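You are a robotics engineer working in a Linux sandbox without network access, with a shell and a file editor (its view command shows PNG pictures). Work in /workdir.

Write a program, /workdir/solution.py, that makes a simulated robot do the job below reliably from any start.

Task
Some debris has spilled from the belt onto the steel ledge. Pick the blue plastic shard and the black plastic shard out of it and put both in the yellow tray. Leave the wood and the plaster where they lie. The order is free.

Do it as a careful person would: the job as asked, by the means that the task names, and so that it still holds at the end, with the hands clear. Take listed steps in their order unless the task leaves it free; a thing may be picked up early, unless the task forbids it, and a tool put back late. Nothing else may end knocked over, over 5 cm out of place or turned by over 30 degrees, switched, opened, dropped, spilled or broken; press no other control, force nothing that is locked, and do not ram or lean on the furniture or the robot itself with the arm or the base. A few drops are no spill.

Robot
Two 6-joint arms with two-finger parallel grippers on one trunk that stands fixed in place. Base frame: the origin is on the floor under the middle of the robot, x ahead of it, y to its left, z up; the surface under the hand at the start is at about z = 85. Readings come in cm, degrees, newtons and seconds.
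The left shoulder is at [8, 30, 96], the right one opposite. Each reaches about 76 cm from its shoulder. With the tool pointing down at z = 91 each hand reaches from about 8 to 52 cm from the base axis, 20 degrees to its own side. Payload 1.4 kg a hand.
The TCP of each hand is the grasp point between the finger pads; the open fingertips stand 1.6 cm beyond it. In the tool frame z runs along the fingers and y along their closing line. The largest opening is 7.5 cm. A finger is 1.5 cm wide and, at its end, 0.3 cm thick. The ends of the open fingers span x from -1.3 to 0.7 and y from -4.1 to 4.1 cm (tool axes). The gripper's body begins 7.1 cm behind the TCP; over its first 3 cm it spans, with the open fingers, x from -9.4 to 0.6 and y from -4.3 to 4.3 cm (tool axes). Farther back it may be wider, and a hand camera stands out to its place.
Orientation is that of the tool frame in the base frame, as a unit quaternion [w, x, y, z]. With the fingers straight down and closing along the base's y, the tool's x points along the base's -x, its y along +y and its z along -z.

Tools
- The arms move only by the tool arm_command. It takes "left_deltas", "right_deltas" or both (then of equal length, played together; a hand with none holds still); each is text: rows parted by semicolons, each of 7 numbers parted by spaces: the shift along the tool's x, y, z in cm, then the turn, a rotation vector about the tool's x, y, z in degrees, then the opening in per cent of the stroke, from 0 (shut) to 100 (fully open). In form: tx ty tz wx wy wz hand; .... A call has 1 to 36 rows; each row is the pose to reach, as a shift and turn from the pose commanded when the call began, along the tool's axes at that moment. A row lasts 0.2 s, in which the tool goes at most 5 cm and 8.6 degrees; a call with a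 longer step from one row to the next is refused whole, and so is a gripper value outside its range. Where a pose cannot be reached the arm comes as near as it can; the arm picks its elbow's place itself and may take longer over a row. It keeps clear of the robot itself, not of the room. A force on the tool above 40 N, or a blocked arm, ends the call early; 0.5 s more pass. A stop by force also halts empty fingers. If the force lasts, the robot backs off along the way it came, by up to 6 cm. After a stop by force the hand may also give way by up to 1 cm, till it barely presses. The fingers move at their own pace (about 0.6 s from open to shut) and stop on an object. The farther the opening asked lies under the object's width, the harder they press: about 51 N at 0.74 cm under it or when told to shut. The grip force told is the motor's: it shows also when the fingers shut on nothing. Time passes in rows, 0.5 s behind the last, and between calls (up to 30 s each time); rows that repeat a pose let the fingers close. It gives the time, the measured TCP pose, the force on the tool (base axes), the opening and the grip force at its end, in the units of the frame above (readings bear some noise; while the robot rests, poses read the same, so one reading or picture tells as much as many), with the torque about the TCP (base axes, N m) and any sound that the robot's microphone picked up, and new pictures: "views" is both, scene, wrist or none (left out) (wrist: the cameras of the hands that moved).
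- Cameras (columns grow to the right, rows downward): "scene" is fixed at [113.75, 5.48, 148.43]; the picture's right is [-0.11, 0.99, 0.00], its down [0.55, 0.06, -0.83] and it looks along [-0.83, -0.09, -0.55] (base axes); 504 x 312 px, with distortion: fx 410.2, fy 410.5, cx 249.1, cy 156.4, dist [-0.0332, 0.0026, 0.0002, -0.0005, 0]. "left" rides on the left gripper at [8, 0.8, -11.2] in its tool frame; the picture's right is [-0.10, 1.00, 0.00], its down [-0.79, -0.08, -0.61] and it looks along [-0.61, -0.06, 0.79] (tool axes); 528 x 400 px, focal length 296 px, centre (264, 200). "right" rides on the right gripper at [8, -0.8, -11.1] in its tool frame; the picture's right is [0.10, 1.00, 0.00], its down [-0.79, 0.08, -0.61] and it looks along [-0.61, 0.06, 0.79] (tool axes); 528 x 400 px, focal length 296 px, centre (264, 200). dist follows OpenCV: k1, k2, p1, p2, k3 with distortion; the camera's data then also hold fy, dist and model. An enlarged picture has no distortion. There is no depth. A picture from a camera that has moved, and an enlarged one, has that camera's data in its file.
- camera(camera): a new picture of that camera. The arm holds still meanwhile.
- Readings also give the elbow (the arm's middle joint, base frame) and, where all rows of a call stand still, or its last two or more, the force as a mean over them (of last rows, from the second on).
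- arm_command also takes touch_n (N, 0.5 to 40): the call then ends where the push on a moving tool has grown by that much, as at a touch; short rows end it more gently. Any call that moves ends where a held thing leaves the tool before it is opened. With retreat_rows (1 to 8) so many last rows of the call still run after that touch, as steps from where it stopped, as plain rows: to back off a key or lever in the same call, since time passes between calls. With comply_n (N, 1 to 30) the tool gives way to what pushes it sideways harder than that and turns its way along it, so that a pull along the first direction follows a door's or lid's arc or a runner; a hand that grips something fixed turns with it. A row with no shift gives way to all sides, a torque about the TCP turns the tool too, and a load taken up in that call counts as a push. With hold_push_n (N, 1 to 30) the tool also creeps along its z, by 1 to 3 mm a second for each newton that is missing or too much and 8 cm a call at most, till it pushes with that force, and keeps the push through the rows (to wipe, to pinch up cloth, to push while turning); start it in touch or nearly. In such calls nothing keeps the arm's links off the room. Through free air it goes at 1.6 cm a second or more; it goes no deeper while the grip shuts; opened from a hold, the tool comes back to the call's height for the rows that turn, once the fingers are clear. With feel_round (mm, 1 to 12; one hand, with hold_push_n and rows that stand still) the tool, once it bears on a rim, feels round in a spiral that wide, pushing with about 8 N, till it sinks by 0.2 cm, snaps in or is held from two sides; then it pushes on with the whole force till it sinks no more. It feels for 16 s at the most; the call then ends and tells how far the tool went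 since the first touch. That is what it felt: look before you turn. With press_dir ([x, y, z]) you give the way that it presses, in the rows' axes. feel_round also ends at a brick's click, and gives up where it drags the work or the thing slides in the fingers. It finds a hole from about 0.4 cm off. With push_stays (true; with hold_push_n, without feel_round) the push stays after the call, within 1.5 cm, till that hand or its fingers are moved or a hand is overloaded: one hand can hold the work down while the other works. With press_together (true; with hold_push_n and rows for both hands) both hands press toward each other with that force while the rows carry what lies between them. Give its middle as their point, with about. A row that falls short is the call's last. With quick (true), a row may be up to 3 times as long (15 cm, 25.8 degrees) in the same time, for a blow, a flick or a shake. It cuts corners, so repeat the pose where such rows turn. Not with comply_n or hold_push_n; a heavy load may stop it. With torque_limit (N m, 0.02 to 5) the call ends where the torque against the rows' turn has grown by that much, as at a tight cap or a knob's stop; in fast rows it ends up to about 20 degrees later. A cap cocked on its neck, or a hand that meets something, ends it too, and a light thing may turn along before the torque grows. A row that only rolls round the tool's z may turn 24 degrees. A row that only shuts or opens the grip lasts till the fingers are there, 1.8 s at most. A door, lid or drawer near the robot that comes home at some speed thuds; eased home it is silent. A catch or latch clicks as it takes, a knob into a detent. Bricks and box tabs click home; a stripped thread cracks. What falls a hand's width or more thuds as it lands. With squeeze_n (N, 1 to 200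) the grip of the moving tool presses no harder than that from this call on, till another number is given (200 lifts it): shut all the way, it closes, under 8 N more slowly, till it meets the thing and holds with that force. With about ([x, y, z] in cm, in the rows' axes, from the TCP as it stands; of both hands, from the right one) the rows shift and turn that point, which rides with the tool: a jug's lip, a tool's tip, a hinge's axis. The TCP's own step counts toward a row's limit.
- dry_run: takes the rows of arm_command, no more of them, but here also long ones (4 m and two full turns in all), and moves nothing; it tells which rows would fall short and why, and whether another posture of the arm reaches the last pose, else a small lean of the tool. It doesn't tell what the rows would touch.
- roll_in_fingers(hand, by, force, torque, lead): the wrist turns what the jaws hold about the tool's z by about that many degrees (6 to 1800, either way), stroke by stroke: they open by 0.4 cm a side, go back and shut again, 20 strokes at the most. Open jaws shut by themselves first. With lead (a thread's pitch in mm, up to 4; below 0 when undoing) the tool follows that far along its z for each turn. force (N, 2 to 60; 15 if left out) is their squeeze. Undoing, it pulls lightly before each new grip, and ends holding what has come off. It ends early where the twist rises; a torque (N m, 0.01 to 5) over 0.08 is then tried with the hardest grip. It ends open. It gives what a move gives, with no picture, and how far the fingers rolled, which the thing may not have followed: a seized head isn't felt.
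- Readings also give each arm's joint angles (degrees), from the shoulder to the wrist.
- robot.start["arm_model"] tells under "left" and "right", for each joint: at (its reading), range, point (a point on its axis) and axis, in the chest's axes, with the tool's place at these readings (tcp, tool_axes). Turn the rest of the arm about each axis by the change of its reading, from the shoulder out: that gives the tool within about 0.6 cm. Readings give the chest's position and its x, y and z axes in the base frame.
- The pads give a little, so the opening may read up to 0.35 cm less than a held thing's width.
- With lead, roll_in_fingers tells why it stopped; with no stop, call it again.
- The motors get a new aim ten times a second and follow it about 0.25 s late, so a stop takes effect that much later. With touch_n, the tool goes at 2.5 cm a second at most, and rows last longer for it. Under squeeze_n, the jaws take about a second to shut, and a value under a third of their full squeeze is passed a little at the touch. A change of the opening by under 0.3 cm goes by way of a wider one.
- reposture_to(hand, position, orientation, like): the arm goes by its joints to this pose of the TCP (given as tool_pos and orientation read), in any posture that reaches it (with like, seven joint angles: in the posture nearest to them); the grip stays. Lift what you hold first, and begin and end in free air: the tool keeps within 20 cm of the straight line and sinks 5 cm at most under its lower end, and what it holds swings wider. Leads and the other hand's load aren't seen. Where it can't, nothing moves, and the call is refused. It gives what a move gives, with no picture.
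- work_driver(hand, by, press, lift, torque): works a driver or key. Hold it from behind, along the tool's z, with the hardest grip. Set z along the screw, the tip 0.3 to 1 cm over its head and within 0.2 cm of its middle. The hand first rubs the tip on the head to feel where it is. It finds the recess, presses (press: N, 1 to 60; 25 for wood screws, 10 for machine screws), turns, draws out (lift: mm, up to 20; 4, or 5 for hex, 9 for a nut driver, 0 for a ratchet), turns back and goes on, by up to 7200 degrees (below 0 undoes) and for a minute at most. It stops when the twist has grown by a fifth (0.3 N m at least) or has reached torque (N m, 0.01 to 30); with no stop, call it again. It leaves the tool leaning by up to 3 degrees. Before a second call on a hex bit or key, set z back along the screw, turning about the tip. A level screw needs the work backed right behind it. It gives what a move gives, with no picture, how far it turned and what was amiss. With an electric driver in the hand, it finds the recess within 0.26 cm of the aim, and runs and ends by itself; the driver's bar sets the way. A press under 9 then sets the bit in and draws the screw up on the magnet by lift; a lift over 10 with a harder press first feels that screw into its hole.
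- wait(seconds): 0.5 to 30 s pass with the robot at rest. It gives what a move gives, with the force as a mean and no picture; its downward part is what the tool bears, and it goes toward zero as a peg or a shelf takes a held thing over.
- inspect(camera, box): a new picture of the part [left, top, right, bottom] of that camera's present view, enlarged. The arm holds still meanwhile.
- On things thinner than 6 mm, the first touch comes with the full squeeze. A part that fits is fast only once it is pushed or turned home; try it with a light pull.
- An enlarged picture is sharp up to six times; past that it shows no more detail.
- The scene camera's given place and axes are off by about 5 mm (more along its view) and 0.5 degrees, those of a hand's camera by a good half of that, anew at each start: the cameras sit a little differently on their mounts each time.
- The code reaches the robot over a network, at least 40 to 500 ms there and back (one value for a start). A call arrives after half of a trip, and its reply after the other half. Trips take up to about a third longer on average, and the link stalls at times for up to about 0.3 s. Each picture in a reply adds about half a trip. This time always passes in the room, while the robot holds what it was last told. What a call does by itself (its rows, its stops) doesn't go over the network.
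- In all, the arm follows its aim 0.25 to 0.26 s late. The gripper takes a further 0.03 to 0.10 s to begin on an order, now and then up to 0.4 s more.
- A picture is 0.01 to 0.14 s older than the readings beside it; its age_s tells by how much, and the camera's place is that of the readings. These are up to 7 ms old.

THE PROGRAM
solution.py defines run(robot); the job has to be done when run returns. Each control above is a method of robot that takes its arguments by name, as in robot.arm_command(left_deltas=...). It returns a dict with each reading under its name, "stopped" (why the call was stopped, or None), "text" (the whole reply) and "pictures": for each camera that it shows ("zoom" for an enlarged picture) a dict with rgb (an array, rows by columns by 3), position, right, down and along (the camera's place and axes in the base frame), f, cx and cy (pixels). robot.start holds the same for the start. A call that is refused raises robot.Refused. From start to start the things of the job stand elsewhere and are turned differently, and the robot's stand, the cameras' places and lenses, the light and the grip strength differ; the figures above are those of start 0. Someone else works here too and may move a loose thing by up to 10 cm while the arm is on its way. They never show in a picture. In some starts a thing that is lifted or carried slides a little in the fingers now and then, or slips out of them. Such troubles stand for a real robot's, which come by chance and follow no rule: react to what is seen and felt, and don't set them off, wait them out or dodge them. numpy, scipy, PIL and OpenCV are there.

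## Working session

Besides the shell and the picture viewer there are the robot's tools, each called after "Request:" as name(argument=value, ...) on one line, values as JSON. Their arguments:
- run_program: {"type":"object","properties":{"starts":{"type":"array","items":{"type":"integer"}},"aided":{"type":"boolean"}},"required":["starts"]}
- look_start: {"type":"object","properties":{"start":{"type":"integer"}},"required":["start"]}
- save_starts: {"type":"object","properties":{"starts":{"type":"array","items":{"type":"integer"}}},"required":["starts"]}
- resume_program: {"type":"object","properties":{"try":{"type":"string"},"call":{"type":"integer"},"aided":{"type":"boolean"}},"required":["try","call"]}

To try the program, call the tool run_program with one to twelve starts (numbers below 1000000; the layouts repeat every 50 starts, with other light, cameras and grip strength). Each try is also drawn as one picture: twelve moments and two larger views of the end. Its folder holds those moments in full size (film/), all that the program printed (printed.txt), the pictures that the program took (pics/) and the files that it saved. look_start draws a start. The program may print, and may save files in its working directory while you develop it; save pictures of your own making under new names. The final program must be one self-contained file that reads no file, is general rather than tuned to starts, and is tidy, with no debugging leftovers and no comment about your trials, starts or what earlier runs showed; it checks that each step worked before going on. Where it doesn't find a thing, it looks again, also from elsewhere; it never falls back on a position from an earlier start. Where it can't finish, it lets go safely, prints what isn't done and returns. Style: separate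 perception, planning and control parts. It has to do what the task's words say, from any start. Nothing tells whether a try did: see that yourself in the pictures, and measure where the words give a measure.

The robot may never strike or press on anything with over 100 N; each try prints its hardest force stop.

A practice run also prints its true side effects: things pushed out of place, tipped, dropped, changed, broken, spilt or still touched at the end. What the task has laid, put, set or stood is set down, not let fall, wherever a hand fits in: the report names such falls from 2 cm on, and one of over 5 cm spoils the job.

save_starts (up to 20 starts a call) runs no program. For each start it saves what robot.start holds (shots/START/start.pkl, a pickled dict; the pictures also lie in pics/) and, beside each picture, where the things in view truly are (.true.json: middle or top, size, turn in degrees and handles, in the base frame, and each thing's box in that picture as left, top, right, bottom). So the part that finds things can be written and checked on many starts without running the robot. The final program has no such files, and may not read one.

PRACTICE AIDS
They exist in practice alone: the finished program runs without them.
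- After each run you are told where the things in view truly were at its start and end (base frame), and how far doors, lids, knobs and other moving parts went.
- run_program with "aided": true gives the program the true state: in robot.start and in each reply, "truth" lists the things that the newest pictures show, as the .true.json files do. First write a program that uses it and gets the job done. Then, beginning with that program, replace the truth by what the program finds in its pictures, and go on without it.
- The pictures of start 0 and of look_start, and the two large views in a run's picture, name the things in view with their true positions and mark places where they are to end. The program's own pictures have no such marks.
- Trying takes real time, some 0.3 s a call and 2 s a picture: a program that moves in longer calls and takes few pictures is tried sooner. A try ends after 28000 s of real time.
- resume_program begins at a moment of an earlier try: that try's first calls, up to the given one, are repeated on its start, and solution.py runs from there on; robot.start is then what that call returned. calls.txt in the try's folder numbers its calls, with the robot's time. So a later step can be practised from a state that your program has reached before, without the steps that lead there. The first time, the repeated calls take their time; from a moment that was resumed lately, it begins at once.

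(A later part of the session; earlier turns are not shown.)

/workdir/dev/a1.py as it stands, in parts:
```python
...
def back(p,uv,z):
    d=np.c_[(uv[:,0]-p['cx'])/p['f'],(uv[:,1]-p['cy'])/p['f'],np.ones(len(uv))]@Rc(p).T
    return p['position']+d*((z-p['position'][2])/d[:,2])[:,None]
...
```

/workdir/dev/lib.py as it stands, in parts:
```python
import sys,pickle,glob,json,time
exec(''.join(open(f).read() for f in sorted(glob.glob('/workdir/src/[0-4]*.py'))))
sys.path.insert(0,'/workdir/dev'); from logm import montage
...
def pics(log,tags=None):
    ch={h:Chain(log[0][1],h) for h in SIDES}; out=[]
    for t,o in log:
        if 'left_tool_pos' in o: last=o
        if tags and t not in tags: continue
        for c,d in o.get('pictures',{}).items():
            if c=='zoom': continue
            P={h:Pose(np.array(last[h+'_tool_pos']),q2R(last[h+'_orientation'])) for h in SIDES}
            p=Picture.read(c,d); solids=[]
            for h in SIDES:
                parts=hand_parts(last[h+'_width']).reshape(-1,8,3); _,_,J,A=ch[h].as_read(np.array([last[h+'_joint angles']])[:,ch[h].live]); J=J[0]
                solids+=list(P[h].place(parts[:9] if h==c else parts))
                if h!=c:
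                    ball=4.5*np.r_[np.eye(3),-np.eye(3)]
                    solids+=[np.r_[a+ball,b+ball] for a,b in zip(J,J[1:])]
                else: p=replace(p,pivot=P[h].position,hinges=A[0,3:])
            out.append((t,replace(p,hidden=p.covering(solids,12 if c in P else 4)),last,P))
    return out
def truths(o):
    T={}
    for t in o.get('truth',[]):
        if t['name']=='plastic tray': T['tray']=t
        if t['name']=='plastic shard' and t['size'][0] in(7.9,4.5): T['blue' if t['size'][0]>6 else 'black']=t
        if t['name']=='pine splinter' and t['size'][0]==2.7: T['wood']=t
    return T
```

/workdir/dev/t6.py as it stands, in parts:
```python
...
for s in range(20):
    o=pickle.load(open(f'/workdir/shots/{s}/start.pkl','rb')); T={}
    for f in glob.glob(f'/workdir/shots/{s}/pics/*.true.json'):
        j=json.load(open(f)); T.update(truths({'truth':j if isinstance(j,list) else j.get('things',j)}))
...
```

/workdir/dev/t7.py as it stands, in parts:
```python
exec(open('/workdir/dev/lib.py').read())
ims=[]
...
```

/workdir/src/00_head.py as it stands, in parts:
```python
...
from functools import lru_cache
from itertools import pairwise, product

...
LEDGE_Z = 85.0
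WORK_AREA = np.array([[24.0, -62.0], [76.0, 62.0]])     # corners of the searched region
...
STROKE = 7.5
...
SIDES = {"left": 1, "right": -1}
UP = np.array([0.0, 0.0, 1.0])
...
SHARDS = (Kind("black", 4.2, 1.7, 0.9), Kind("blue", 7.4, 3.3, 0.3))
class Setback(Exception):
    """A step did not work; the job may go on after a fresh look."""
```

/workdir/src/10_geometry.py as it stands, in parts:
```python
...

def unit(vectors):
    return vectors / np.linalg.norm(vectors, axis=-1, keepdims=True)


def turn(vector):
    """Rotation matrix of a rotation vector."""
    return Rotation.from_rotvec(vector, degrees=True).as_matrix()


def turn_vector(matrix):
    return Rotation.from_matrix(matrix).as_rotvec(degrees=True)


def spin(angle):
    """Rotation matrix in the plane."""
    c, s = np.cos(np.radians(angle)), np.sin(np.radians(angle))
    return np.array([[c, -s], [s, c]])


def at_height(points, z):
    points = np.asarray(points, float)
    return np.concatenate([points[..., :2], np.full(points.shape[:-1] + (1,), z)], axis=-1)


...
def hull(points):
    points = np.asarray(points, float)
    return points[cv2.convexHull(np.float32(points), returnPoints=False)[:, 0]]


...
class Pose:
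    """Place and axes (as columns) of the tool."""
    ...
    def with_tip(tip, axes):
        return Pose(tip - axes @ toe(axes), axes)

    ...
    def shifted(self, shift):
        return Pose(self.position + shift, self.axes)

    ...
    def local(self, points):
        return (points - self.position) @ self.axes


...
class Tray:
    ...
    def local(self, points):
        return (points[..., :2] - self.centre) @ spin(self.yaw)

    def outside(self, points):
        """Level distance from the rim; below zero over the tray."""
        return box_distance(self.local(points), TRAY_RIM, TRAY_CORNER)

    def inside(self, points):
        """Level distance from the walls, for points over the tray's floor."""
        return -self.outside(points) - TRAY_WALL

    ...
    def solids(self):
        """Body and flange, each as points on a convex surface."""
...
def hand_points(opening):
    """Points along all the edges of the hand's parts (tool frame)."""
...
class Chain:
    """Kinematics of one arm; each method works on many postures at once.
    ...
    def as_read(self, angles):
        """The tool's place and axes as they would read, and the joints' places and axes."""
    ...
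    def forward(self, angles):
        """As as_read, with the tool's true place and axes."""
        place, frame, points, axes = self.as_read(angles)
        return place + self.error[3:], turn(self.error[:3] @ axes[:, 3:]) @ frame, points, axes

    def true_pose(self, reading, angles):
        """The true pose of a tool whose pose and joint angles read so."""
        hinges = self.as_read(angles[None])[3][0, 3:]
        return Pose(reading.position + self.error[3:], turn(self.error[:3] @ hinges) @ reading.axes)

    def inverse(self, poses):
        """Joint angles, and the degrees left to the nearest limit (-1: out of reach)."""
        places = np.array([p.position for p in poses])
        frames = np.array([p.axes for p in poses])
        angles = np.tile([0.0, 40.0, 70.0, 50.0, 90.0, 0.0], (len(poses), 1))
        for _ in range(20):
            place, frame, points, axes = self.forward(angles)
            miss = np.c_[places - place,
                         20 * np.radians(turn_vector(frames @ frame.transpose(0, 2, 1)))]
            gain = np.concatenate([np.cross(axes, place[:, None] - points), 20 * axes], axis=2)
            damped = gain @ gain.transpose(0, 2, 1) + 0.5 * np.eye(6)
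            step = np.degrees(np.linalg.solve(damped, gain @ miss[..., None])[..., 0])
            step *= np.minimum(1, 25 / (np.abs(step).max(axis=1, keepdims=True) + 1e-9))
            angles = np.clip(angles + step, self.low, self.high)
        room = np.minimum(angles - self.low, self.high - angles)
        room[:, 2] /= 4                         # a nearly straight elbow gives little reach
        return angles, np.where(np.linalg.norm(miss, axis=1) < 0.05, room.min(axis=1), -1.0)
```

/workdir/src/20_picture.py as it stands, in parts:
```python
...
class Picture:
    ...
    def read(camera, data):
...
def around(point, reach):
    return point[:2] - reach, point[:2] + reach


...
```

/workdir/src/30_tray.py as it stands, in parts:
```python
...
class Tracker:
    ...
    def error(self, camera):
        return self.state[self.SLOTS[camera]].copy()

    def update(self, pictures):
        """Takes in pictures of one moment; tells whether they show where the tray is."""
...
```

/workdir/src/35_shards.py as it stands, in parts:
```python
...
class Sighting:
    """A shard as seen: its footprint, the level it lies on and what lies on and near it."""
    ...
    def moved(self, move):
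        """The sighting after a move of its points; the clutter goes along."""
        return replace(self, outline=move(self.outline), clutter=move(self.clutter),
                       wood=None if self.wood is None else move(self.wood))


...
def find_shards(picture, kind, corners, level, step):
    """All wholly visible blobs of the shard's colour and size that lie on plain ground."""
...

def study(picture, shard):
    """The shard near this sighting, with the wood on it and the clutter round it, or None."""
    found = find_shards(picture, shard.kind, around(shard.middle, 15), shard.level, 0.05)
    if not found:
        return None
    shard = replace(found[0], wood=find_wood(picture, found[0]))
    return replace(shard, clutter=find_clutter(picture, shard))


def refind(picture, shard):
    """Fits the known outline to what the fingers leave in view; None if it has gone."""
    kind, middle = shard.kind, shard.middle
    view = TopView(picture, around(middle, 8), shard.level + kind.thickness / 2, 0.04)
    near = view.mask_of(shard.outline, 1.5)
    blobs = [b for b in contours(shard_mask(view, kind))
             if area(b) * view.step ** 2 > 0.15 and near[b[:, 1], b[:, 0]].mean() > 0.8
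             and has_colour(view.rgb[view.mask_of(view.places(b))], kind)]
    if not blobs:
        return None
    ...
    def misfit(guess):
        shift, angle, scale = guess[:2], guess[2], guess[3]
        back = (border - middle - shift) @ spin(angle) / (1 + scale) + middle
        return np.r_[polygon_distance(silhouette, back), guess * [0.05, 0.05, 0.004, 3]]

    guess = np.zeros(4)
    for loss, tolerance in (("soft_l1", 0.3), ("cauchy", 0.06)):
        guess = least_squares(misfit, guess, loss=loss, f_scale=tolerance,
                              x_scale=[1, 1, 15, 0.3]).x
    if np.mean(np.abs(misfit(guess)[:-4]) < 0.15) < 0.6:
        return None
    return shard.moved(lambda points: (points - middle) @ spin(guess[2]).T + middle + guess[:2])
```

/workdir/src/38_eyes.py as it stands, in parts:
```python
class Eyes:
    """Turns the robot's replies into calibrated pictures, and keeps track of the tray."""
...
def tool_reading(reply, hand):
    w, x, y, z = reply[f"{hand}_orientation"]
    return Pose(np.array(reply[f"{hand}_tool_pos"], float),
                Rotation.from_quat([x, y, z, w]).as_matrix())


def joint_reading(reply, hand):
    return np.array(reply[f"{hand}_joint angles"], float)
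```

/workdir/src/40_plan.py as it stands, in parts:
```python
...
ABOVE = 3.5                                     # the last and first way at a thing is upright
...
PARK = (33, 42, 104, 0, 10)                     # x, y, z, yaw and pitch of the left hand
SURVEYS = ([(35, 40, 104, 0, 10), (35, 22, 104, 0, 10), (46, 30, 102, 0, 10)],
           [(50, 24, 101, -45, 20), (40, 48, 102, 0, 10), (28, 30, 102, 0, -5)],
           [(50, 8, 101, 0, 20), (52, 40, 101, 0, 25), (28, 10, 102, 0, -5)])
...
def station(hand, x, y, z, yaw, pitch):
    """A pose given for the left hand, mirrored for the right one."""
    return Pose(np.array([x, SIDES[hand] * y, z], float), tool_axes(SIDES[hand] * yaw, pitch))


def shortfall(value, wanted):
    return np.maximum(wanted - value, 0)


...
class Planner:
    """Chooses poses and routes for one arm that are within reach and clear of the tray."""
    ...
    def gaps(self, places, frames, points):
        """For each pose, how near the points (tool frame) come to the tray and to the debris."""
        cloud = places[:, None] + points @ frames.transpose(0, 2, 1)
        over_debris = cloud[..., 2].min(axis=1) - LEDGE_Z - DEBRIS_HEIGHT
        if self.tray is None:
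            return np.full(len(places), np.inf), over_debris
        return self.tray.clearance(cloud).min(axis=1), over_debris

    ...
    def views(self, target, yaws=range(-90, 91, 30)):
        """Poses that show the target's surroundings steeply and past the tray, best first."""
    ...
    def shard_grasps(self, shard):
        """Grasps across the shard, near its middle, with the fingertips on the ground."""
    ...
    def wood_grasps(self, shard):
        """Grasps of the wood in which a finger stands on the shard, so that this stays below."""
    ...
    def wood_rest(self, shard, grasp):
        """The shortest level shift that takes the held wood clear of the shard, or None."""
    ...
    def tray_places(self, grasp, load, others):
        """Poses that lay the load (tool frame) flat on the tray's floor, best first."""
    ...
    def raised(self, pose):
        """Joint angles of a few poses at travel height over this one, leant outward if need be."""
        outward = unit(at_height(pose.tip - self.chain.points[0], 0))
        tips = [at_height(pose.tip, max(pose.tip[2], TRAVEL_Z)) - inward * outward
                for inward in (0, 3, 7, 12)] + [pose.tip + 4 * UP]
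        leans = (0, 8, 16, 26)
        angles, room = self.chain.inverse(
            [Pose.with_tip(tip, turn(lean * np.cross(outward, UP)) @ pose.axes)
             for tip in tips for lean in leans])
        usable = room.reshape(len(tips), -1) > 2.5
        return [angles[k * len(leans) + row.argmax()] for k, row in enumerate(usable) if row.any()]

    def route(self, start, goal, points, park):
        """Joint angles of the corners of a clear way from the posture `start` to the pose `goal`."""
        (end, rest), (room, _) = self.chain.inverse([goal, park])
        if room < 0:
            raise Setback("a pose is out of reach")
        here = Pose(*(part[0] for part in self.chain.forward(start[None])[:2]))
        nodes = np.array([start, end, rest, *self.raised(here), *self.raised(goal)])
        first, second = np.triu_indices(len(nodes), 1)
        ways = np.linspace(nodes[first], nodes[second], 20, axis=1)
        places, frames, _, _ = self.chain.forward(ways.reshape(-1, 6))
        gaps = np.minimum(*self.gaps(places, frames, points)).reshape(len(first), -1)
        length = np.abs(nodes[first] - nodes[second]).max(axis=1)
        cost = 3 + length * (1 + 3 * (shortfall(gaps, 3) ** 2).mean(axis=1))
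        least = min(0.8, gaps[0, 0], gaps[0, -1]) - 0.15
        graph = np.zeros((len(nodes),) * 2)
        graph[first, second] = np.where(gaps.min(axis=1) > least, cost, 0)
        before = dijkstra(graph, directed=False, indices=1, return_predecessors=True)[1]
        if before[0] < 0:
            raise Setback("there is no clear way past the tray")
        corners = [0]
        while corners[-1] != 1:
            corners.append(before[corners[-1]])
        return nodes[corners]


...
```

```bash
cd /workdir && cat > src/50_control.py <<'EOF'
# =================================================================================== control

HOVER = 1.5
SLACK = 1.0             # friction swallows this much of a move that reverses the one before


class Arm:
    """Moves one arm. `aim` is its commanded pose and `load` what it holds (tool frame)."""

    def __init__(self, robot, hand):
        self.robot, self.hand = robot, hand
        self.chain = Chain(robot.start, hand)
        self.reply = robot.start
        self.aim = tool_reading(self.reply, hand)
        self.opening = min(self.width, STROKE)
        self.load = None

    @property
    def width(self):
        return self.reply[f"{self.hand}_width"]

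    @property
    def angles(self):
        return joint_reading(self.reply, self.hand)[self.chain.live]

    @property
    def pose(self):
        return self.chain.true_pose(tool_reading(self.reply, self.hand), self.angles)

    @property
    def points(self):
        """The outer points of the hand and its load (tool frame)."""
        points = hand_points(round(max(self.width, self.opening), 1))
        return points if self.load is None else np.r_[points, self.load]

    def play(self, aims, **options):
        """Commands these poses one after the other, and gives the last reply."""
        for first in range(0, len(aims), 36):
            batch = aims[first:first + 36]
            rows = [np.r_[self.aim.local(aim.position), turn_vector(self.aim.axes.T @ aim.axes),
                          100 * self.opening / STROKE] for aim in batch]
            text = ";".join(" ".join(f"{number:.3f}" for number in row) for row in rows)
            try:
                self.reply = self.robot.arm_command(**{f"{self.hand}_deltas": text}, **options)
            except self.robot.Refused as refusal:
                raise Setback(f"a move was refused: {refusal}") from refusal
            cut_short = self.reply["stopped"] or "out of reach" in self.reply["text"]
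            self.aim = tool_reading(self.reply, self.hand) if cut_short else batch[-1]
            if self.reply["stopped"]:
                raise Setback(f"a move was stopped: {self.reply['stopped']}")
        return self.reply

    def rest(self, views):
        return self.play([self.aim], views=views)

    def follow(self, corners):
        """Goes through these joint angles, evenly from one to the next."""
        aims = []
        for a, b in pairwise(corners):
            places = self.chain.as_read(np.linspace(a, b, 10))[0]
            length = np.linalg.norm(np.diff(places, axis=0), axis=1).sum()
            rows = int(max(length / 2.0, np.linalg.norm(b - a) / 4.5)) + 1
            steps = np.r_[np.linspace(a, b, rows + 1)[1:], [b]]
            aims += [Pose(*pair) for pair in zip(*self.chain.as_read(steps)[:2])]
        self.play(aims)

    def shift(self, shift, rotation=np.zeros(3), step=1.0):
        """Moves the fingertips in a straight line, and turns the hand about them."""
        tip = self.aim.tip
        rows = int(max(np.linalg.norm(shift) / step, np.linalg.norm(rotation) / 3)) + 1
        self.play([Pose.with_tip(tip + share * shift, turn(share * rotation) @ self.aim.axes)
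                   for share in np.r_[np.linspace(0, 1, rows + 1)[1:], 1]])

    def steer(self, target):
        """Works against the joints' friction till the fingertips stand at or over the target."""
        for attempt in range(6):
            miss = target.tip - self.pose.tip
            miss[2] = min(miss[2], 0) if attempt == 0 else 0
            rotation = turn_vector(target.axes @ self.pose.axes.T)
            if np.linalg.norm(miss) < 0.12 and np.linalg.norm(rotation) < 0.8:
                return
            if np.linalg.norm(miss[:2]) > 5 or np.linalg.norm(rotation) > 15:
                raise Setback("the hand did not get to its place")
            self.shift(miss, rotation)

    def lift(self, height):
        self.shift((height + SLACK) * UP)

    def touch_down(self, expected):
        """Lowers the hand till it rests lightly on something, and gives the fingertips' height."""
        self.shift(min(expected - 0.1 - self.pose.tip[2], -SLACK) * UP, step=0.5)
        for _ in range(7):
            before = self.pose.tip[2]
            self.shift(-0.5 * UP, step=0.3)
            if before - self.pose.tip[2] < 0.15:
                self.shift(0.5 * UP)
                return self.pose.tip[2]
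        raise Setback("the fingers found no ground")

    def set_fingers(self, opening, **options):
        self.opening = float(np.clip(opening, 0, STROKE))
        self.play([self.aim] * 3, **options)

    def grip(self, outline, force):
        """Closes on a thing whose outline (base frame) lies at the fingertips."""
        self.load = self.pose.local(at_height(outline, self.pose.tip[2]))
        self.set_fingers(0, squeeze_n=force)
        self.check_hold()

    def check_hold(self):
        if self.width < 0.4:
            self.load = None
            raise Setback("the fingers hold nothing")

    def set_down(self, level):
        """Lowers the load on to the ground, lets it go and draws back."""
        self.touch_down(level)
        self.check_hold()
        self.load = None
        self.set_fingers(self.width + 1.0)
        self.lift(ABOVE)


EOF
cat > src/60_job.py <<'EOF'
# ======================================================================================= job

SHARD_SQUEEZE, WOOD_SQUEEZE = 22, 10
TRIES = 14              # steps, good or bad, that may be spent on one shard


class Job:
    def __init__(self, robot):
        self.arms = {hand: Arm(robot, hand) for hand in SIDES}
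        self.eyes = Eyes({hand: arm.chain for hand, arm in self.arms.items()})
        self.eyes.pictures({**robot.start, "pictures": {"scene": robot.start["pictures"]["scene"]}},
                           calibrate=True)
        self.busy = set(SIDES)                          # hands that are not parked
        self.surveys = cycle(SURVEYS)
        self.leads = {kind: [] for kind in SHARDS}      # where to look next, likeliest first
        self.laid = {}                                  # outlines of the shards in the tray
        self.confirmed = set()                          # seen there since the last one was laid
        self.picked_at = None

    def run(self):
        steps = dict.fromkeys(SHARDS, 0)
        while due := [k for k in SHARDS if k not in self.confirmed and steps[k] < TRIES]:
            kind = min(due, key=lambda k: steps[k] // 4)
            steps[kind] += 1
            try:
                self.advance(kind)
            except Setback as setback:
                print(f"{kind.colour} shard: {setback}")
                self.free_hands()
        for arm in self.arms.values():
            try:
                self.park(arm)
            except Setback as setback:
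                print(f"not done: the {arm.hand} hand is not parked, as {setback}")
        for kind in SHARDS:
            print(f"the {kind.colour} shard lies in the tray" if kind in self.confirmed
                  else f"not done: the {kind.colour} shard was not seen in the tray")

    def advance(self, kind):
        """Looks at a shard and takes the next step that its state calls for."""
        arm, shard = self.locate(kind)
        if self.eyes.tray is None:
            self.leads[kind] = []
            raise Setback("the tray has not been found")
        if self.eyes.tray.inside(shard.middle) > 0:
            self.laid[kind] = shard.outline
            self.confirmed.add(kind)
        elif shard.wood is not None:
            self.move_wood_off(arm, shard)
        else:
            self.put_in_tray(arm, shard)

    # ------------------------------------------------------------------------------ moving about

    def planner(self, arm):
        return Planner(arm.chain, self.eyes.tray)

    def go(self, arm, goal):
        park = station(arm.hand, *PARK)
        arm.follow(self.planner(arm).route(arm.angles, goal, arm.points, park))
        if arm.load is not None:
            arm.check_hold()

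    def park(self, arm):
        if arm.hand in self.busy:
            self.go(arm, station(arm.hand, *PARK))
            self.busy.remove(arm.hand)

    def engage(self, hand):
        """Gives the arm of this hand, with the other one out of its way."""
        for other in self.busy - {hand}:
            self.park(self.arms[other])
        self.busy.add(hand)
        return self.arms[hand]

    def free_hands(self):
        """After a setback: puts back what is still held, and lifts the hands off the ground."""
        for hand in self.busy:
            arm = self.arms[hand]
            try:
                if arm.load is not None:
                    arm.check_hold()
                    self.go(arm, self.picked_at.shifted(ABOVE * UP))
                    arm.set_down(self.picked_at.tip[2])
            except Setback as setback:
                print(f"{hand} hand: {setback}")
            try:
                if arm.pose.tip[2] < LEDGE_Z + ABOVE - 1:
                    arm.lift(ABOVE)
            except Setback as setback:
                print(f"{hand} hand: {setback}")

    # ----------------------------------------------------------------------------------- looking

    def look_from(self, arm, pose):
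        """Pictures by the scene camera and by the hand, whose fingers are shut for it."""
        self.go(arm, pose)
        if arm.opening > 0:
            arm.set_fingers(0)
        return self.eyes.pictures(arm.rest("both"), calibrate=True)

    def survey(self):
        """Looks over the ledge with each hand, from other places each time, and notes leads."""
        stations, pictures = next(self.surveys), []
        for hand in SIDES:
            arm = self.engage(hand)
            for numbers in stations:
                pictures += self.look_from(arm, station(hand, *numbers)).values()
        for kind in SHARDS:
            found = [shard for picture in pictures
                     for shard in find_shards(picture, kind, WORK_AREA, LEDGE_Z, 0.1)]
            self.leads[kind] = best_supported(found)

    def locate(self, kind):
        """A close look at a shard, and the arm that took it."""
        if not self.leads[kind]:
            self.survey()
        while self.leads[kind]:
            place = self.leads[kind].pop(0)
            near_middle = abs(place[1]) < 8 and len(self.busy) == 1
            arm = self.engage(min(self.busy) if near_middle else "left" if place[1] > 0 else "right")
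            if (shard := self.examine(arm, kind, place)) is not None:
                self.leads[kind].insert(0, shard.middle)
                return arm, shard
        raise Setback("it is not to be seen")

    def examine(self, arm, kind, place):
        """The shard near this place, seen from close by and from another side if need be."""
        for yaws in ((-60, -30, 0, 30, 60), (-90, -60, 0), (0, 60, 90)):
            for view in self.planner(arm).views(at_height(place, LEDGE_Z), yaws)[:1]:
                shard = study(self.look_from(arm, view)[arm.hand], kind, place)
                if shard is not None and np.linalg.norm(shard.middle - place) < 3:
                    return shard
                place = place if shard is None else shard.middle
        return None

    def track(self, arm, shard, target, calibrate=False):
        """Finds the shard between the fingers again, and moves the target along with it."""
        tray = self.eyes.tray
        picture = self.eyes.pictures(arm.rest("both" if calibrate else "wrist"), calibrate)[arm.hand]
        if self.eyes.tray.offset(tray) > 1.2:
            raise Setback("the tray has been moved")
        move = refind(picture, shard)
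        if move is None:
            raise Setback("it is no longer where it was")
        return shard.moved(move), target.shifted(at_height(move(target.tip[:2]) - target.tip[:2], 0))

    # ---------------------------------------------------------------------------------- handling

    def home_in(self, arm, shard, grasp):
        """Sets the open fingertips down as planned. Gives the shard as seen from there."""
        target, margin = grasp.pose, (grasp.opening - grasp.width) / 2
        arm.opening = grasp.opening
        self.go(arm, target.shifted(ABOVE * UP))
        shard, target = self.track(arm, shard, target, calibrate=True)
        arm.steer(target.shifted(ABOVE * UP))
        arm.steer(target.shifted(HOVER * UP))
        shard, target = self.track(arm, shard, target)
        for _ in range(4):
            arm.steer(target.shifted(HOVER * UP))
            rise = arm.touch_down(target.tip[2]) - target.tip[2]
            shard, target = self.track(arm, replace(shard, level=shard.level + rise),
                                       target.shifted(rise * UP))
            along, across = np.abs((arm.pose.tip - target.tip)[:2] @ spin(grasp.yaw))
            if across < margin - 0.35 and along < margin - 0.3:
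                self.picked_at = arm.pose
                return shard
            arm.lift(HOVER)
        raise Setback("the fingers do not come down beside it")

    def move_wood_off(self, arm, shard):
        """Lifts the wood off the shard and lays it just beside it, unturned."""
        planner = self.planner(arm)
        plans = ((grasp, planner.wood_rest(shard, grasp)) for grasp in planner.wood_grasps(shard)[:8])
        grasp, aside = next((plan for plan in plans if plan[1] is not None), (None, None))
        if grasp is None:
            raise Setback("there is no way to take the wood off it")
        shard = self.home_in(arm, shard, grasp)
        arm.grip(shard.wood, WOOD_SQUEEZE)
        arm.lift(1.0)
        arm.steer(self.picked_at.shifted(at_height(aside, HOVER)))
        arm.set_down(shard.level)

    def put_in_tray(self, arm, shard):
        kind = shard.kind
        self.laid.pop(kind, None)
        grasps = self.planner(arm).shard_grasps(shard)
        if not grasps:
            raise Setback("there is no way to grasp it")
        shard = self.home_in(arm, shard, grasps[0])
        arm.grip(shard.outline, SHARD_SQUEEZE)
        try:
            arm.lift(ABOVE)
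            place = self.tray_place(arm, grasps[0])
            for _ in range(3):
                tray = self.eyes.tray
                self.go(arm, self.planner(arm).raised(place)[0])
                self.eyes.pictures(arm.rest("both"), calibrate=True)
                if self.eyes.tray.offset(tray) < 1.2:
                    break
                place = self.tray_place(arm, grasps[0])
            self.go(arm, place.shifted(ABOVE * UP))
            self.laid[kind] = place.place(arm.load)[:, :2]
            self.confirmed.clear()
            arm.set_down(place.tip[2])
        finally:
            self.leads[kind] = [arm.pose.tip[:2], shard.middle]

    def tray_place(self, arm, grasp):
        others = np.concatenate([np.zeros((0, 2)), *self.laid.values()])
        places = self.planner(arm).tray_places(grasp, arm.load, others)
        if not places:
            raise Setback("no place in the tray is within reach")
        return places[0]


def run(robot):
    Job(robot).run()
EOF
python3 - <<'EOF'
def sub(f,a,b):
    f='/workdir/src/'+f
    s=open(f).read(); assert a in s,(f,a); open(f,'w').write(s.replace(a,b))
sub('00_head.py','import pairwise, product','import cycle, pairwise, product')
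sub('10_geometry.py','''    def outside(self, points):''','''    def offset(self, other):
        """How far the rim lies from that of another estimate of the tray, at most."""
        return np.abs(self.outside(other.solids()[1])).max()

    def outside(self, points):''')
sub('35_shards.py','''def study(picture, shard):
    """The shard near this sighting, with the wood on it and the clutter round it, or None."""
    found = find_shards(picture, shard.kind, around(shard.middle, 15), shard.level, 0.05)''','''def best_supported(sightings):
    """The few places with the most and the least doubtful sightings, best first."""
    places = []
    while sightings and len(places) < 3:
        middles = np.array([sighting.middle for sighting in sightings])
        weights = np.array([1 / (0.5 + sighting.doubt) ** 2 for sighting in sightings])
        near = np.linalg.norm(middles[:, None] - middles, axis=-1) < 3
        group = near[np.argmax(near @ weights)]
        places.append(np.average(middles[group], axis=0, weights=weights[group]))
        sightings = [sighting for sighting, taken in zip(sightings, group) if not taken]
    return places


def study(picture, kind, place):
    """The shard near this place, with the wood on it and the clutter round it, or None."""
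    found = find_shards(picture, kind, around(place, 15), LEDGE_Z, 0.05)''')
sub('35_shards.py','"""Fits the known outline to what the fingers leave in view; None if it has gone."""','''"""Fits the known outline to what the fingers leave in view.

    Gives the small move that takes the outline there, as a function, or None if it has gone.
    """''')
sub('35_shards.py','''    if np.mean(np.abs(misfit(guess)[:-4]) < 0.15) < 0.6:
        return None
    return shard.moved(lambda points: (points - middle) @ spin(guess[2]).T + middle + guess[:2])''','''    if np.mean(np.abs(misfit(guess)[:-4]) < 0.15) < 0.6 or abs(guess[2]) > 12:
        return None
    return lambda points: (points - middle) @ spin(guess[2]).T + middle + guess[:2]''')
sub('40_plan.py','''        """Joint angles of a few poses at travel height over this one, leant outward if need be."""''','''        """A few poses at travel height over this one, leant outward if need be, nearest first."""''')
sub('40_plan.py','''        leans = (0, 8, 16, 26)
        angles, room = self.chain.inverse(
            [Pose.with_tip(tip, turn(lean * np.cross(outward, UP)) @ pose.axes)
             for tip in tips for lean in leans])
        usable = room.reshape(len(tips), -1) > 2.5
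        return [angles[k * len(leans) + row.argmax()] for k, row in enumerate(usable) if row.any()]
''','''        leans = (0, 8, 16, 26)
        poses = [Pose.with_tip(tip, turn(lean * np.cross(outward, UP)) @ pose.axes)
                 for tip in tips for lean in leans]
        usable = self.chain.inverse(poses)[1].reshape(len(tips), -1) > 2.5
        return [poses[k * len(leans) + row.argmax()] for k, row in enumerate(usable) if row.any()]
''')
sub('40_plan.py','''        (end, rest), (room, _) = self.chain.inverse([goal, park])
        if room < 0:
            raise Setback("a pose is out of reach")
        here = Pose(*(part[0] for part in self.chain.forward(start[None])[:2]))
        nodes = np.array([start, end, rest, *self.raised(here), *self.raised(goal)])
''','''        here = Pose(*(part[0] for part in self.chain.forward(start[None])[:2]))
        angles, room = self.chain.inverse([goal, park, *self.raised(here), *self.raised(goal)])
        if room[0] < 0:
            raise Setback("a pose is out of reach")
        nodes = np.r_[[start], angles]
''')
EOF
cat > dev/wrap.py <<'EOF'


# ---- development logging (not part of the final program)
import pickle as _pickle, time as _time, traceback as _tb
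_LOG = []
def _plain(v):
    if hasattr(v, '__dataclass_fields__'): return {'_c': type(v).__name__, **{k: _plain(getattr(v, k)) for k in v.__dataclass_fields__}}
    if isinstance(v, (list, tuple)): return [_plain(x) for x in v]
    if callable(v): return np.array([v(np.array(p, float)) for p in ((0, 0), (1, 0))])
    return v
class _Proxy:
    def __init__(s, r): s._r = r; s.start = r.start; s.Refused = r.Refused; s.n = 0; _LOG.append(('call', 'start', {}, dict(r.start), 0))
    def __getattr__(s, n):
        import inspect
        def f(**k):
            o = getattr(s._r, n)(**k); s.n += 1
            where = '<'.join(fr.function for fr in inspect.stack(0)[2:6] if fr.function not in ('g', 'run'))
            _LOG.append(('call', where, k, dict(o), s.n)); return o
        return f
def _spy(name, keep=lambda a: a):
    f = globals()[name]
    def g(*a, **k):
        r = f(*a, **k); _LOG.append((name, _plain(keep(a)), _plain(r))); return r
    globals()[name] = g
for _n in ('refind', 'study'): _spy(_n)
_spy('best_supported')
def _spym(cls, name, what):
    f = getattr(cls, name)
    def g(s, *a, **k):
        _LOG.append(('>' + name, _plain(what(s, *a)))); return f(s, *a, **k)
    setattr(cls, name, g)
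_spym(Job, 'home_in', lambda s, arm, shard, grasp: [arm.hand, shard, grasp, s.eyes.tracker.state.copy()])
_spym(Arm, 'steer', lambda s, t: [t, s.pose])
_spym(Arm, 'play', lambda s, aims: [s.hand, aims[-1], s.chain.error.copy()])
_spym(Arm, 'grip', lambda s, *a: [s.pose])
_run = run
_print = print
def print(*a):
    _LOG.append(('print', ' '.join(map(str, a)))); _print(*a)
def run(robot):
    t = _time.process_time()
    try: _run(_Proxy(robot))
    except Exception: print(_tb.format_exc())
    _LOG.append(('cpu', _time.process_time() - t))
    _pickle.dump(_LOG, open('log.pkl', 'wb'))
EOF
cat > dev/build.sh <<'EOF'
#!/bin/bash
cd /workdir; cat src/*.py > solution.py
[ "$1" = final ] || cat dev/wrap.py >> solution.py
python3 -c "import ast;ast.parse(open('solution.py').read())" && wc -l solution.py
EOF
chmod +x dev/build.sh; dev/build.sh; df -h /workdir | tail -1
cat > dev/t8.py <<'EOF'
exec(open('/workdir/dev/lib.py').read())
# planner on synthetic outlines
BLUE=np.array([[-3.65,-1.2],[1.4,-1.75],[3.7,0.1],[1.2,1.7],[-3.6,1.2]]); WOOD=np.array([[1.1,-.1],[2.2,-.65],[3.2,-.1],[2.2,.85]])*[1,1]
BLACK=np.array([[-2,-.85],[2.2,-.85],[1.3,.85],[-2,.85]])
for s in map(int,sys.argv[1:] or range(20)):
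    o=pickle.load(open(f'/workdir/shots/{s}/start.pkl','rb')); T={}
    for f in glob.glob(f'/workdir/shots/{s}/pics/*.true.json'): T.update(truths({'truth':json.load(open(f))['things']}))
    tray=Tray(np.array(T['tray']['centre'][:2]),T['tray']['yaw']); out=f'{s:2d}'
    for k,h,poly in((SHARDS[0],'right',BLACK),(SHARDS[1],'left',BLUE)):
        if k.colour not in T: continue
        t0=time.time(); t=T[k.colour]; put=lambda p:hull(p@spin(t['yaw']).T+t['centre'][:2])
        sh=Sighting(k,put(poly),85,0,put(WOOD) if h=='left' else None,np.zeros((0,2)))
        ch=Chain(o,h); pl=Planner(ch,tray); park=station(h,*PARK)
        try:
            r=pl.route(joint_reading(o,h)[ch.live],park,hand_points(7.5),park); out+=f' || {k.colour} {t["centre"][:2]} {t["yaw"]:.0f} esc{len(r)}'
            v=pl.views(at_height(sh.middle,85),(-60,-30,0,30,60))[0]; out+=f' view{np.degrees(np.arccos(-v.axes[2,2])):.0f}'
            q=ch.inverse([v])[0][0]
            if sh.wood is not None:
                g=pl.wood_grasps(sh)[0]; a=pl.wood_rest(sh,g); r=pl.route(q,g.pose.shifted(ABOVE*UP),hand_points(g.opening),park)
                out+=f' wood y{g.yaw} p{g.pitch} c{g.cost:.0f} a{np.linalg.norm(a):.1f} r{len(r)}'
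            g=pl.shard_grasps(sh)[0]; r=pl.route(q,g.pose.shifted(ABOVE*UP),hand_points(g.opening),park)
            gap=pl.gaps(g.pose.position[None],g.pose.axes[None],hand_points(g.opening))[0][0]
            out+=f' grasp y{g.yaw} p{g.pitch} c{g.cost:.0f} gap{gap:.1f} r{len(r)}'
            load=g.pose.local(at_height(sh.outline,85)); p=pl.tray_places(g,load,np.zeros((0,2)))[0]; pts=np.r_[hand_points(g.width),load]
            r=pl.route(ch.inverse([g.pose.shifted(ABOVE*UP)])[0][0],pl.raised(p)[0],pts,park); r2=pl.route(r[-1],p.shifted(ABOVE*UP),pts,park)
            out+=f' place{tray.local(p.tip).round(0)} p{np.degrees(np.arcsin(-p.axes[2,0])):.0f} r{len(r)}{len(r2)} {time.time()-t0:.1f}s'
        except Exception as e: out+=' FAIL '+repr(e)
    print(out)
EOF
python3 dev/t8.py
```

```text
1391 solution.py
/dev/vda        252G  1.6G   80G   2% /
 0 || black [61.4, -23.4] -145 esc2 view30 FAIL TypeError("unsupported operand type(s) for -: 'int' and 'tuple'") || blue [49.5, 23.1] -48 esc2 view10 FAIL TypeError("unsupported operand type(s) for -: 'int' and 'tuple'")
 1 || black [45.7, -26.7] -47 esc2 view0 FAIL TypeError("unsupported operand type(s) for -: 'int' and 'tuple'") || blue [45.3, 30.6] -178 esc3 view0 FAIL TypeError("unsupported operand type(s) for -: 'int' and 'tuple'")
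 2 || black [49.0, -21.5] 156 esc2 view10 FAIL TypeError("unsupported operand type(s) for -: 'int' and 'tuple'") || blue [51.7, 30.7] 7 esc2 view10 FAIL TypeError("unsupported operand type(s) for -: 'int' and 'tuple'")
 3 || black [38.9, -25.1] 131 esc2 view10 FAIL TypeError("unsupported operand type(s) for -: 'int' and 'tuple'") || blue [41.8, 24.4] 103 esc2 view10 FAIL TypeError("unsupported operand type(s) for -: 'int' and 'tuple'")
 4 || black [47.8, -20.5] -120 esc2 view10 FAIL TypeError("unsupported operand type(s) for -: 'int' and 'tuple'") || blue [49.1, 27.1] 99 esc2 view10 FAIL TypeError("unsupported operand type(s) for -: 'int' and 'tuple'")
 5 || black [39.3, -19.5] 159 esc2 view10 FAIL TypeError("unsupported operand type(s) for -: 'int' and 'tuple'") || blue [56.7, 29.9] -150 esc2 view20 FAIL TypeError("unsupported operand type(s) for -: 'int' and 'tuple'")
 6 || blue [40.7, 34.0] 167 esc2 view10 FAIL TypeError("unsupported operand type(s) for -: 'int' and 'tuple'")
 7 || black [38.4, -17.9] -85 esc2 view10 FAIL TypeError("unsupported operand type(s) for -: 'int' and 'tuple'") || blue [53.1, 31.5] 31 esc2 view10 FAIL TypeError("unsupported operand type(s) for -: 'int' and 'tuple'")
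 8 || black [48.8, -22.7] -28 esc2 view10 FAIL TypeError("unsupported operand type(s) for -: 'int' and 'tuple'") || blue [46.8, 24.1] -43 esc2 view0 FAIL TypeError("unsupported operand type(s) for -: 'int' and 'tuple'")
 9 || black [51.6, -31.2] -81 esc2 view10 FAIL TypeError("unsupported operand type(s) for -: 'int' and 'tuple'") || blue [54.1, 19.4] 45 esc2 view20 FAIL TypeError("unsupported operand type(s) for -: 'int' and 'tuple'")
10 || black [44.5, -21.9] 64 esc2 view0 FAIL TypeError("unsupported operand type(s) for -: 'int' and 'tuple'") || blue [60.4, 26.7] -62 esc2 view20 FAIL TypeError("unsupported operand type(s) for -: 'int' and 'tuple'")
11 || black [45.1, -31.8] -32 esc3 view0 FAIL TypeError("unsupported operand type(s) for -: 'int' and 'tuple'") || blue [42.8, 24.5] 56 esc2 view10 FAIL TypeError("unsupported operand type(s) for -: 'int' and 'tuple'")
12 || black [59.8, -34.9] -136 esc2 view20 FAIL TypeError("unsupported operand type(s) for -: 'int' and 'tuple'") || blue [54.4, 21.4] -167 esc2 view20 FAIL TypeError("unsupported operand type(s) for -: 'int' and 'tuple'")
13 || black [54.4, -15.8] 180 esc2 view20 FAIL TypeError("unsupported operand type(s) for -: 'int' and 'tuple'") || blue [53.9, 36.5] -52 esc2 view20 FAIL TypeError("unsupported operand type(s) for -: 'int' and 'tuple'")
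14 || black [44.6, -10.7] 116 esc2 view0 FAIL TypeError("unsupported operand type(s) for -: 'int' and 'tuple'") || blue [52.4, 38.9] 139 esc2 view20 FAIL TypeError("unsupported operand type(s) for -: 'int' and 'tuple'")
15 || black [58.1, -16.8] 3 esc2 view20 FAIL TypeError("unsupported operand type(s) for -: 'int' and 'tuple'") || blue [56.6, 34.9] 35 esc3 view20 FAIL TypeError("unsupported operand type(s) for -: 'int' and 'tuple'")
16 || black [56.6, -21.0] 135 esc2 view20 FAIL TypeError("unsupported operand type(s) for -: 'int' and 'tuple'") || blue [64.3, 29.0] 88 esc2 view30 FAIL TypeError("unsupported operand type(s) for -: 'int' and 'tuple'")
17 || black [47.6, -36.5] 23 esc2 view10 FAIL TypeError("unsupported operand type(s) for -: 'int' and 'tuple'") || blue [48.8, 27.6] -177 esc2 view10 FAIL TypeError("unsupported operand type(s) for -: 'int' and 'tuple'")
18 || black [67.3, -26.9] 135 esc2 view30 FAIL TypeError("unsupported operand type(s) for -: 'int' and 'tuple'") || blue [49.2, 18.3] -93 esc2 view10 FAIL TypeError("unsupported operand type(s) for -: 'int' and 'tuple'")
19 || black [49.2, -15.6] -116 esc2 view10 FAIL TypeError("unsupported operand type(s) for -: 'int' and 'tuple'") || blue [46.3, 30.0] -81 esc2 view0 FAIL TypeError("unsupported operand type(s) for -: 'int' and 'tuple'")
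```

```bash
cd /workdir && wc -l src/* && sed -i 's/    return np.maximum(wanted - value, 0)/    return np.maximum(np.subtract(wanted, value), 0)/' src/40_plan.py && python3 - <<'EOF'
s=open('/workdir/dev/t8.py').read()
a=s.index('BLUE='); b=s.index('BLACK=')
s=s[:a]+'BLUE=np.array([[-3.3,-1.3],[.87,-1.6],[3.9,.23],[2,1.65],[-3.35,1.2]]); WOOD=np.array([[1.2,.15],[2.07,-.8],[3.2,-.1],[2.5,.6]])\n'+s[b:]
open('/workdir/dev/t8.py','w').write(s)
EOF
python3 dev/t8.py
```

```text
   49 src/00_head.py
  229 src/10_geometry.py
  142 src/20_picture.py
  125 src/30_tray.py
  177 src/35_shards.py
   55 src/38_eyes.py
  228 src/40_plan.py
  123 src/50_control.py
  218 src/60_job.py
 1346 total
 0 || black [61.4, -23.4] -145 esc2 view30 grasp y36 p30 c4 gap4.0 r2 place[3. 0.] p30 r32 4.5s || blue [49.5, 23.1] -48 esc2 view10 wood y75 p0 c5 a3.6 r2 grasp y-54 p35 c7 gap2.0 r3 place[-0. -3.] p35 r32 5.5s
 1 || black [45.7, -26.7] -47 esc2 view0 grasp y-48 p0 c0 gap18.2 r2 FAIL IndexError('list index out of range') || blue [45.3, 30.6] -178 esc3 view0 wood y20 p0 c0 a2.4 r2 grasp y6 p0 c1 gap2.4 r2 place[6. 0.] p-0 r32 5.7s
 2 || black [49.0, -21.5] 156 esc2 view10 grasp y-24 p0 c0 gap7.3 r2 place[-8.  3.] p10 r32 3.6s || blue [51.7, 30.7] 7 esc2 view10 wood y25 p8 c1 a3.4 r2 grasp y0 p8 c3 gap1.9 r2 place[8. 3.] p8 r32 5.5s
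 3 || black [38.9, -25.1] 131 esc2 view10 grasp y-48 p0 c0 gap5.9 r2 place[8. 0.] p-0 r32 3.4s || blue [41.8, 24.4] 103 esc2 view10 wood y-60 p0 c1 a2.4 r2 grasp y102 p0 c2 gap3.9 r2 place[8. 0.] p-0 r32 5.1s
 4 || black [47.8, -20.5] -120 esc2 view10 grasp y-42 p0 c2 gap3.7 r2 place[ 6. -6.] p10 r32 3.3s || blue [49.1, 27.1] 99 esc2 view10 wood y115 p0 c1 a2.4 r2 grasp y102 p0 c2 gap3.6 r3 place[-0. -3.] p-0 r32 5.4s
 5 || black [39.3, -19.5] 159 esc2 view10 grasp y-18 p0 c0 gap3.8 r2 place[ 6. -6.] p-0 r32 4.0s || blue [56.7, 29.9] -150 esc2 view20 wood y50 p8 c4 a2.4 r2 grasp y12 p16 c6 gap2.5 r2 place[-8. -3.] p16 r32 5.1s
 6 || blue [40.7, 34.0] 167 esc2 view10 wood y5 p0 c0 a2.4 r2 grasp y-12 p0 c1 gap6.1 r2 place[3. 3.] p-0 r32 5.4s
 7 || black [38.4, -17.9] -85 esc2 view10 grasp y-84 p0 c1 gap3.6 r2 place[-8.  6.] p-0 r32 3.4s || blue [53.1, 31.5] 31 esc2 view20 wood y45 p16 c4 a3.0 r2 grasp y30 p8 c1 gap3.6 r2 place[8. 3.] p8 r32 4.7s
 8 || black [48.8, -22.7] -28 esc2 view10 grasp y-30 p0 c0 gap2.1 r2 place[ 8. -7.] p10 r32 3.5s || blue [46.8, 24.1] -43 esc2 view0 wood y-25 p24 c3 a3.0 r2 grasp y-42 p24 c4 gap2.0 r3 place[ 0. -3.] p24 r32 5.4s
 9 || black [51.6, -31.2] -81 esc2 view10 grasp y-78 p0 c1 gap3.8 r2 place[ 3. -3.] p-0 r32 3.4s || blue [54.1, 19.4] 45 esc2 view20 wood y-15 p16 c4 a3.0 r2 grasp y48 p8 c8 gap1.8 r2 place[-8. -3.] p8 r32 5.8s
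10 || black [44.5, -21.9] 64 esc2 view0 grasp y-12 p0 c2 gap2.9 r2 place[ 8. -7.] p-0 r32 3.9s || blue [60.4, 26.7] -62 esc2 view30 wood y-45 p30 c4 a2.4 r2 grasp y-60 p30 c5 gap3.8 r2 place[3. 3.] p30 r32 5.8s
11 || black [45.1, -31.8] -32 esc3 view0 grasp y-30 p0 c0 gap3.2 r2 place[ 8. -3.] p-0 r32 4.1s || blue [42.8, 24.5] 56 esc2 view10 wood y75 p0 c1 a2.4 r2 grasp y54 p0 c1 gap6.2 r2 place[-8. -3.] p10 r32 6.4s
12 || black [59.8, -34.9] -136 esc2 view20 grasp y36 p24 c3 gap12.3 r2 place[0. 0.] p24 r32 3.9s || blue [54.4, 21.4] -167 esc2 view20 wood y65 p0 c10 a2.4 r3 grasp y60 p8 c33 gap0.5 r4 place[8. 3.] p8 r32 5.4s
13 || black [54.4, -15.8] 180 esc2 view20 grasp y0 p16 c1 gap7.0 r2 place[ 8. -3.] p16 r32 3.8s || blue [53.9, 36.5] -52 esc2 view20 wood y-35 p16 c2 a3.6 r2 grasp y-36 p8 c2 gap2.4 r2 place[-8. -3.] p8 r32 5.7s
14 || black [44.6, -10.7] 116 esc2 view0 grasp y-66 p0 c1 gap3.6 r2 FAIL IndexError('list index out of range') || blue [52.4, 38.9] 139 esc2 view20 wood y-25 p8 c1 a2.4 r2 grasp y-42 p8 c1 gap2.9 r2 place[-8. -3.] p8 r32 6.1s
15 || black [58.1, -16.8] 3 esc2 view20 grasp y0 p24 c2 gap10.4 r2 FAIL IndexError('list index out of range') || blue [56.6, 34.9] 35 esc3 view20 wood y-25 p35 c9 a3.0 r2 FAIL IndexError('list index out of range')
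16 || black [56.6, -21.0] 135 esc2 view20 grasp y60 p24 c5 gap1.9 r2 place[-3. -3.] p24 r32 3.5s || blue [64.3, 29.0] 88 esc2 view30 wood y30 p35 c12 a2.8 r2 grasp y-30 p35 c16 gap5.9 r2 place[3. 0.] p35 r32 4.6s
17 || black [47.6, -36.5] 23 esc2 view10 grasp y24 p0 c0 gap10.2 r2 place[ 8. -6.] p-0 r32 3.7s || blue [48.8, 27.6] -177 esc2 view10 wood y20 p0 c0 a2.4 r2 grasp y6 p0 c1 gap4.2 r2 place[-8. -3.] p10 r32 5.6s
18 || black [67.3, -26.9] 135 esc2 view30 grasp y36 p40 c15 gap0.7 r3 place[-6.  0.] p40 r32 3.5s || blue [49.2, 18.3] -93 esc2 view10 wood y100 p0 c3 a2.8 r3 grasp y90 p0 c2 gap3.6 r4 FAIL IndexError('list index out of range')
19 || black [49.2, -15.6] -116 esc2 view10 grasp y66 p8 c1 gap5.1 r2 place[8. 7.] p8 r32 3.8s || blue [46.3, 30.0] -81 esc2 view0 wood y115 p0 c2 a3.0 r3 grasp y102 p0 c2 gap3.6 r3 place[8. 0.] p-0 r32 5.8s
```

```bash
cd /workdir && python3 - <<'EOF'
def sub(f,a,b):
    f='/workdir/src/'+f
    s=open(f).read(); assert a in s,(f,a); open(f,'w').write(s.replace(a,b))
sub('10_geometry.py','''    """Rotation matrix of a rotation vector."""
    return Rotation.from_rotvec(vector, degrees=True).as_matrix()
''','''    """Rotation matrices of rotation vectors."""
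    vector = np.radians(vector)
    angle = np.linalg.norm(vector, axis=-1)[..., None, None] + 1e-12
    skew = (vector @ CROSS).reshape(vector.shape + (3,)) / angle
    return np.eye(3) + np.sin(angle) * skew + (1 - np.cos(angle)) * skew @ skew
''')
sub('10_geometry.py','''def unit(vectors):''','''CROSS = np.cross(np.eye(3), np.eye(3)[:, None]).transpose(0, 2, 1).reshape(3, 9) * -1


def unit(vectors):''')
sub('10_geometry.py','''            miss = np.c_[places - place,
                         20 * np.radians(turn_vector(frames @ frame.transpose(0, 2, 1)))]
''','''            miss = np.c_[places - place, 10 * np.cross(frame, frames, axis=1).sum(axis=2)]
''')
EOF
cat > /tmp/x.py <<'EOF'
exec(open('/workdir/dev/lib.py').read())
v=np.random.randn(5,3)*50; print(abs(turn(v)-Rotation.from_rotvec(v,degrees=True).as_matrix()).max(), CROSS)
EOF
python3 /tmp/x.py; python3 -c "
import pickle;o=pickle.load(open('/workdir/shots/0/start.pkl','rb'));print(o['arm_model']['left'])"
```

```text
6.912248551316225e-13 [[-0. -0. -0. -0. -0. -1. -0.  1. -0.]
 [-0. -0.  1. -0. -0. -0. -1. -0. -0.]
 [-0. -1. -0.  1. -0. -0. -0. -0. -0.]]
{'at': [-0.15, 26.71, 0.0, 93.25, 59.9, 90.16, -0.32], 'range': [[-148.0, 173.0], [-88.0, 118.0], [0.0, 0.0], [2.0, 175.0], [-88.0, 88.0], [2.0, 178.0], [-118.0, 118.0]], 'point': [[6.0, 30.0, -4.09], [8.0, 30.0, 0.0], [8.0, 30.0, 0.0], [19.87, 30.03, 23.58], [44.09, 30.1, 16.55], [48.06, 30.11, 9.16], [44.12, 30.11, 5.62]], 'axis': [[0.0, 0.0, -1.0], [-0.0026, 1.0, 0.0], [0.0, 0.0, 0.0], [-0.0026, 1.0, 0.0], [-0.0026, 1.0, 0.0], [1.0, 0.0026, 0.0025], [-0.0025, -0.0028, 1.0]], 'slides': [False, False, False, False, False, False, False], 'tcp': [39.75, 30.16, -7.5], 'tool_axes': [[-1.0, 0.0029, -0.0024], [0.0029, 1.0, 0.0028], [0.0025, 0.0028, -1.0]]}
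```

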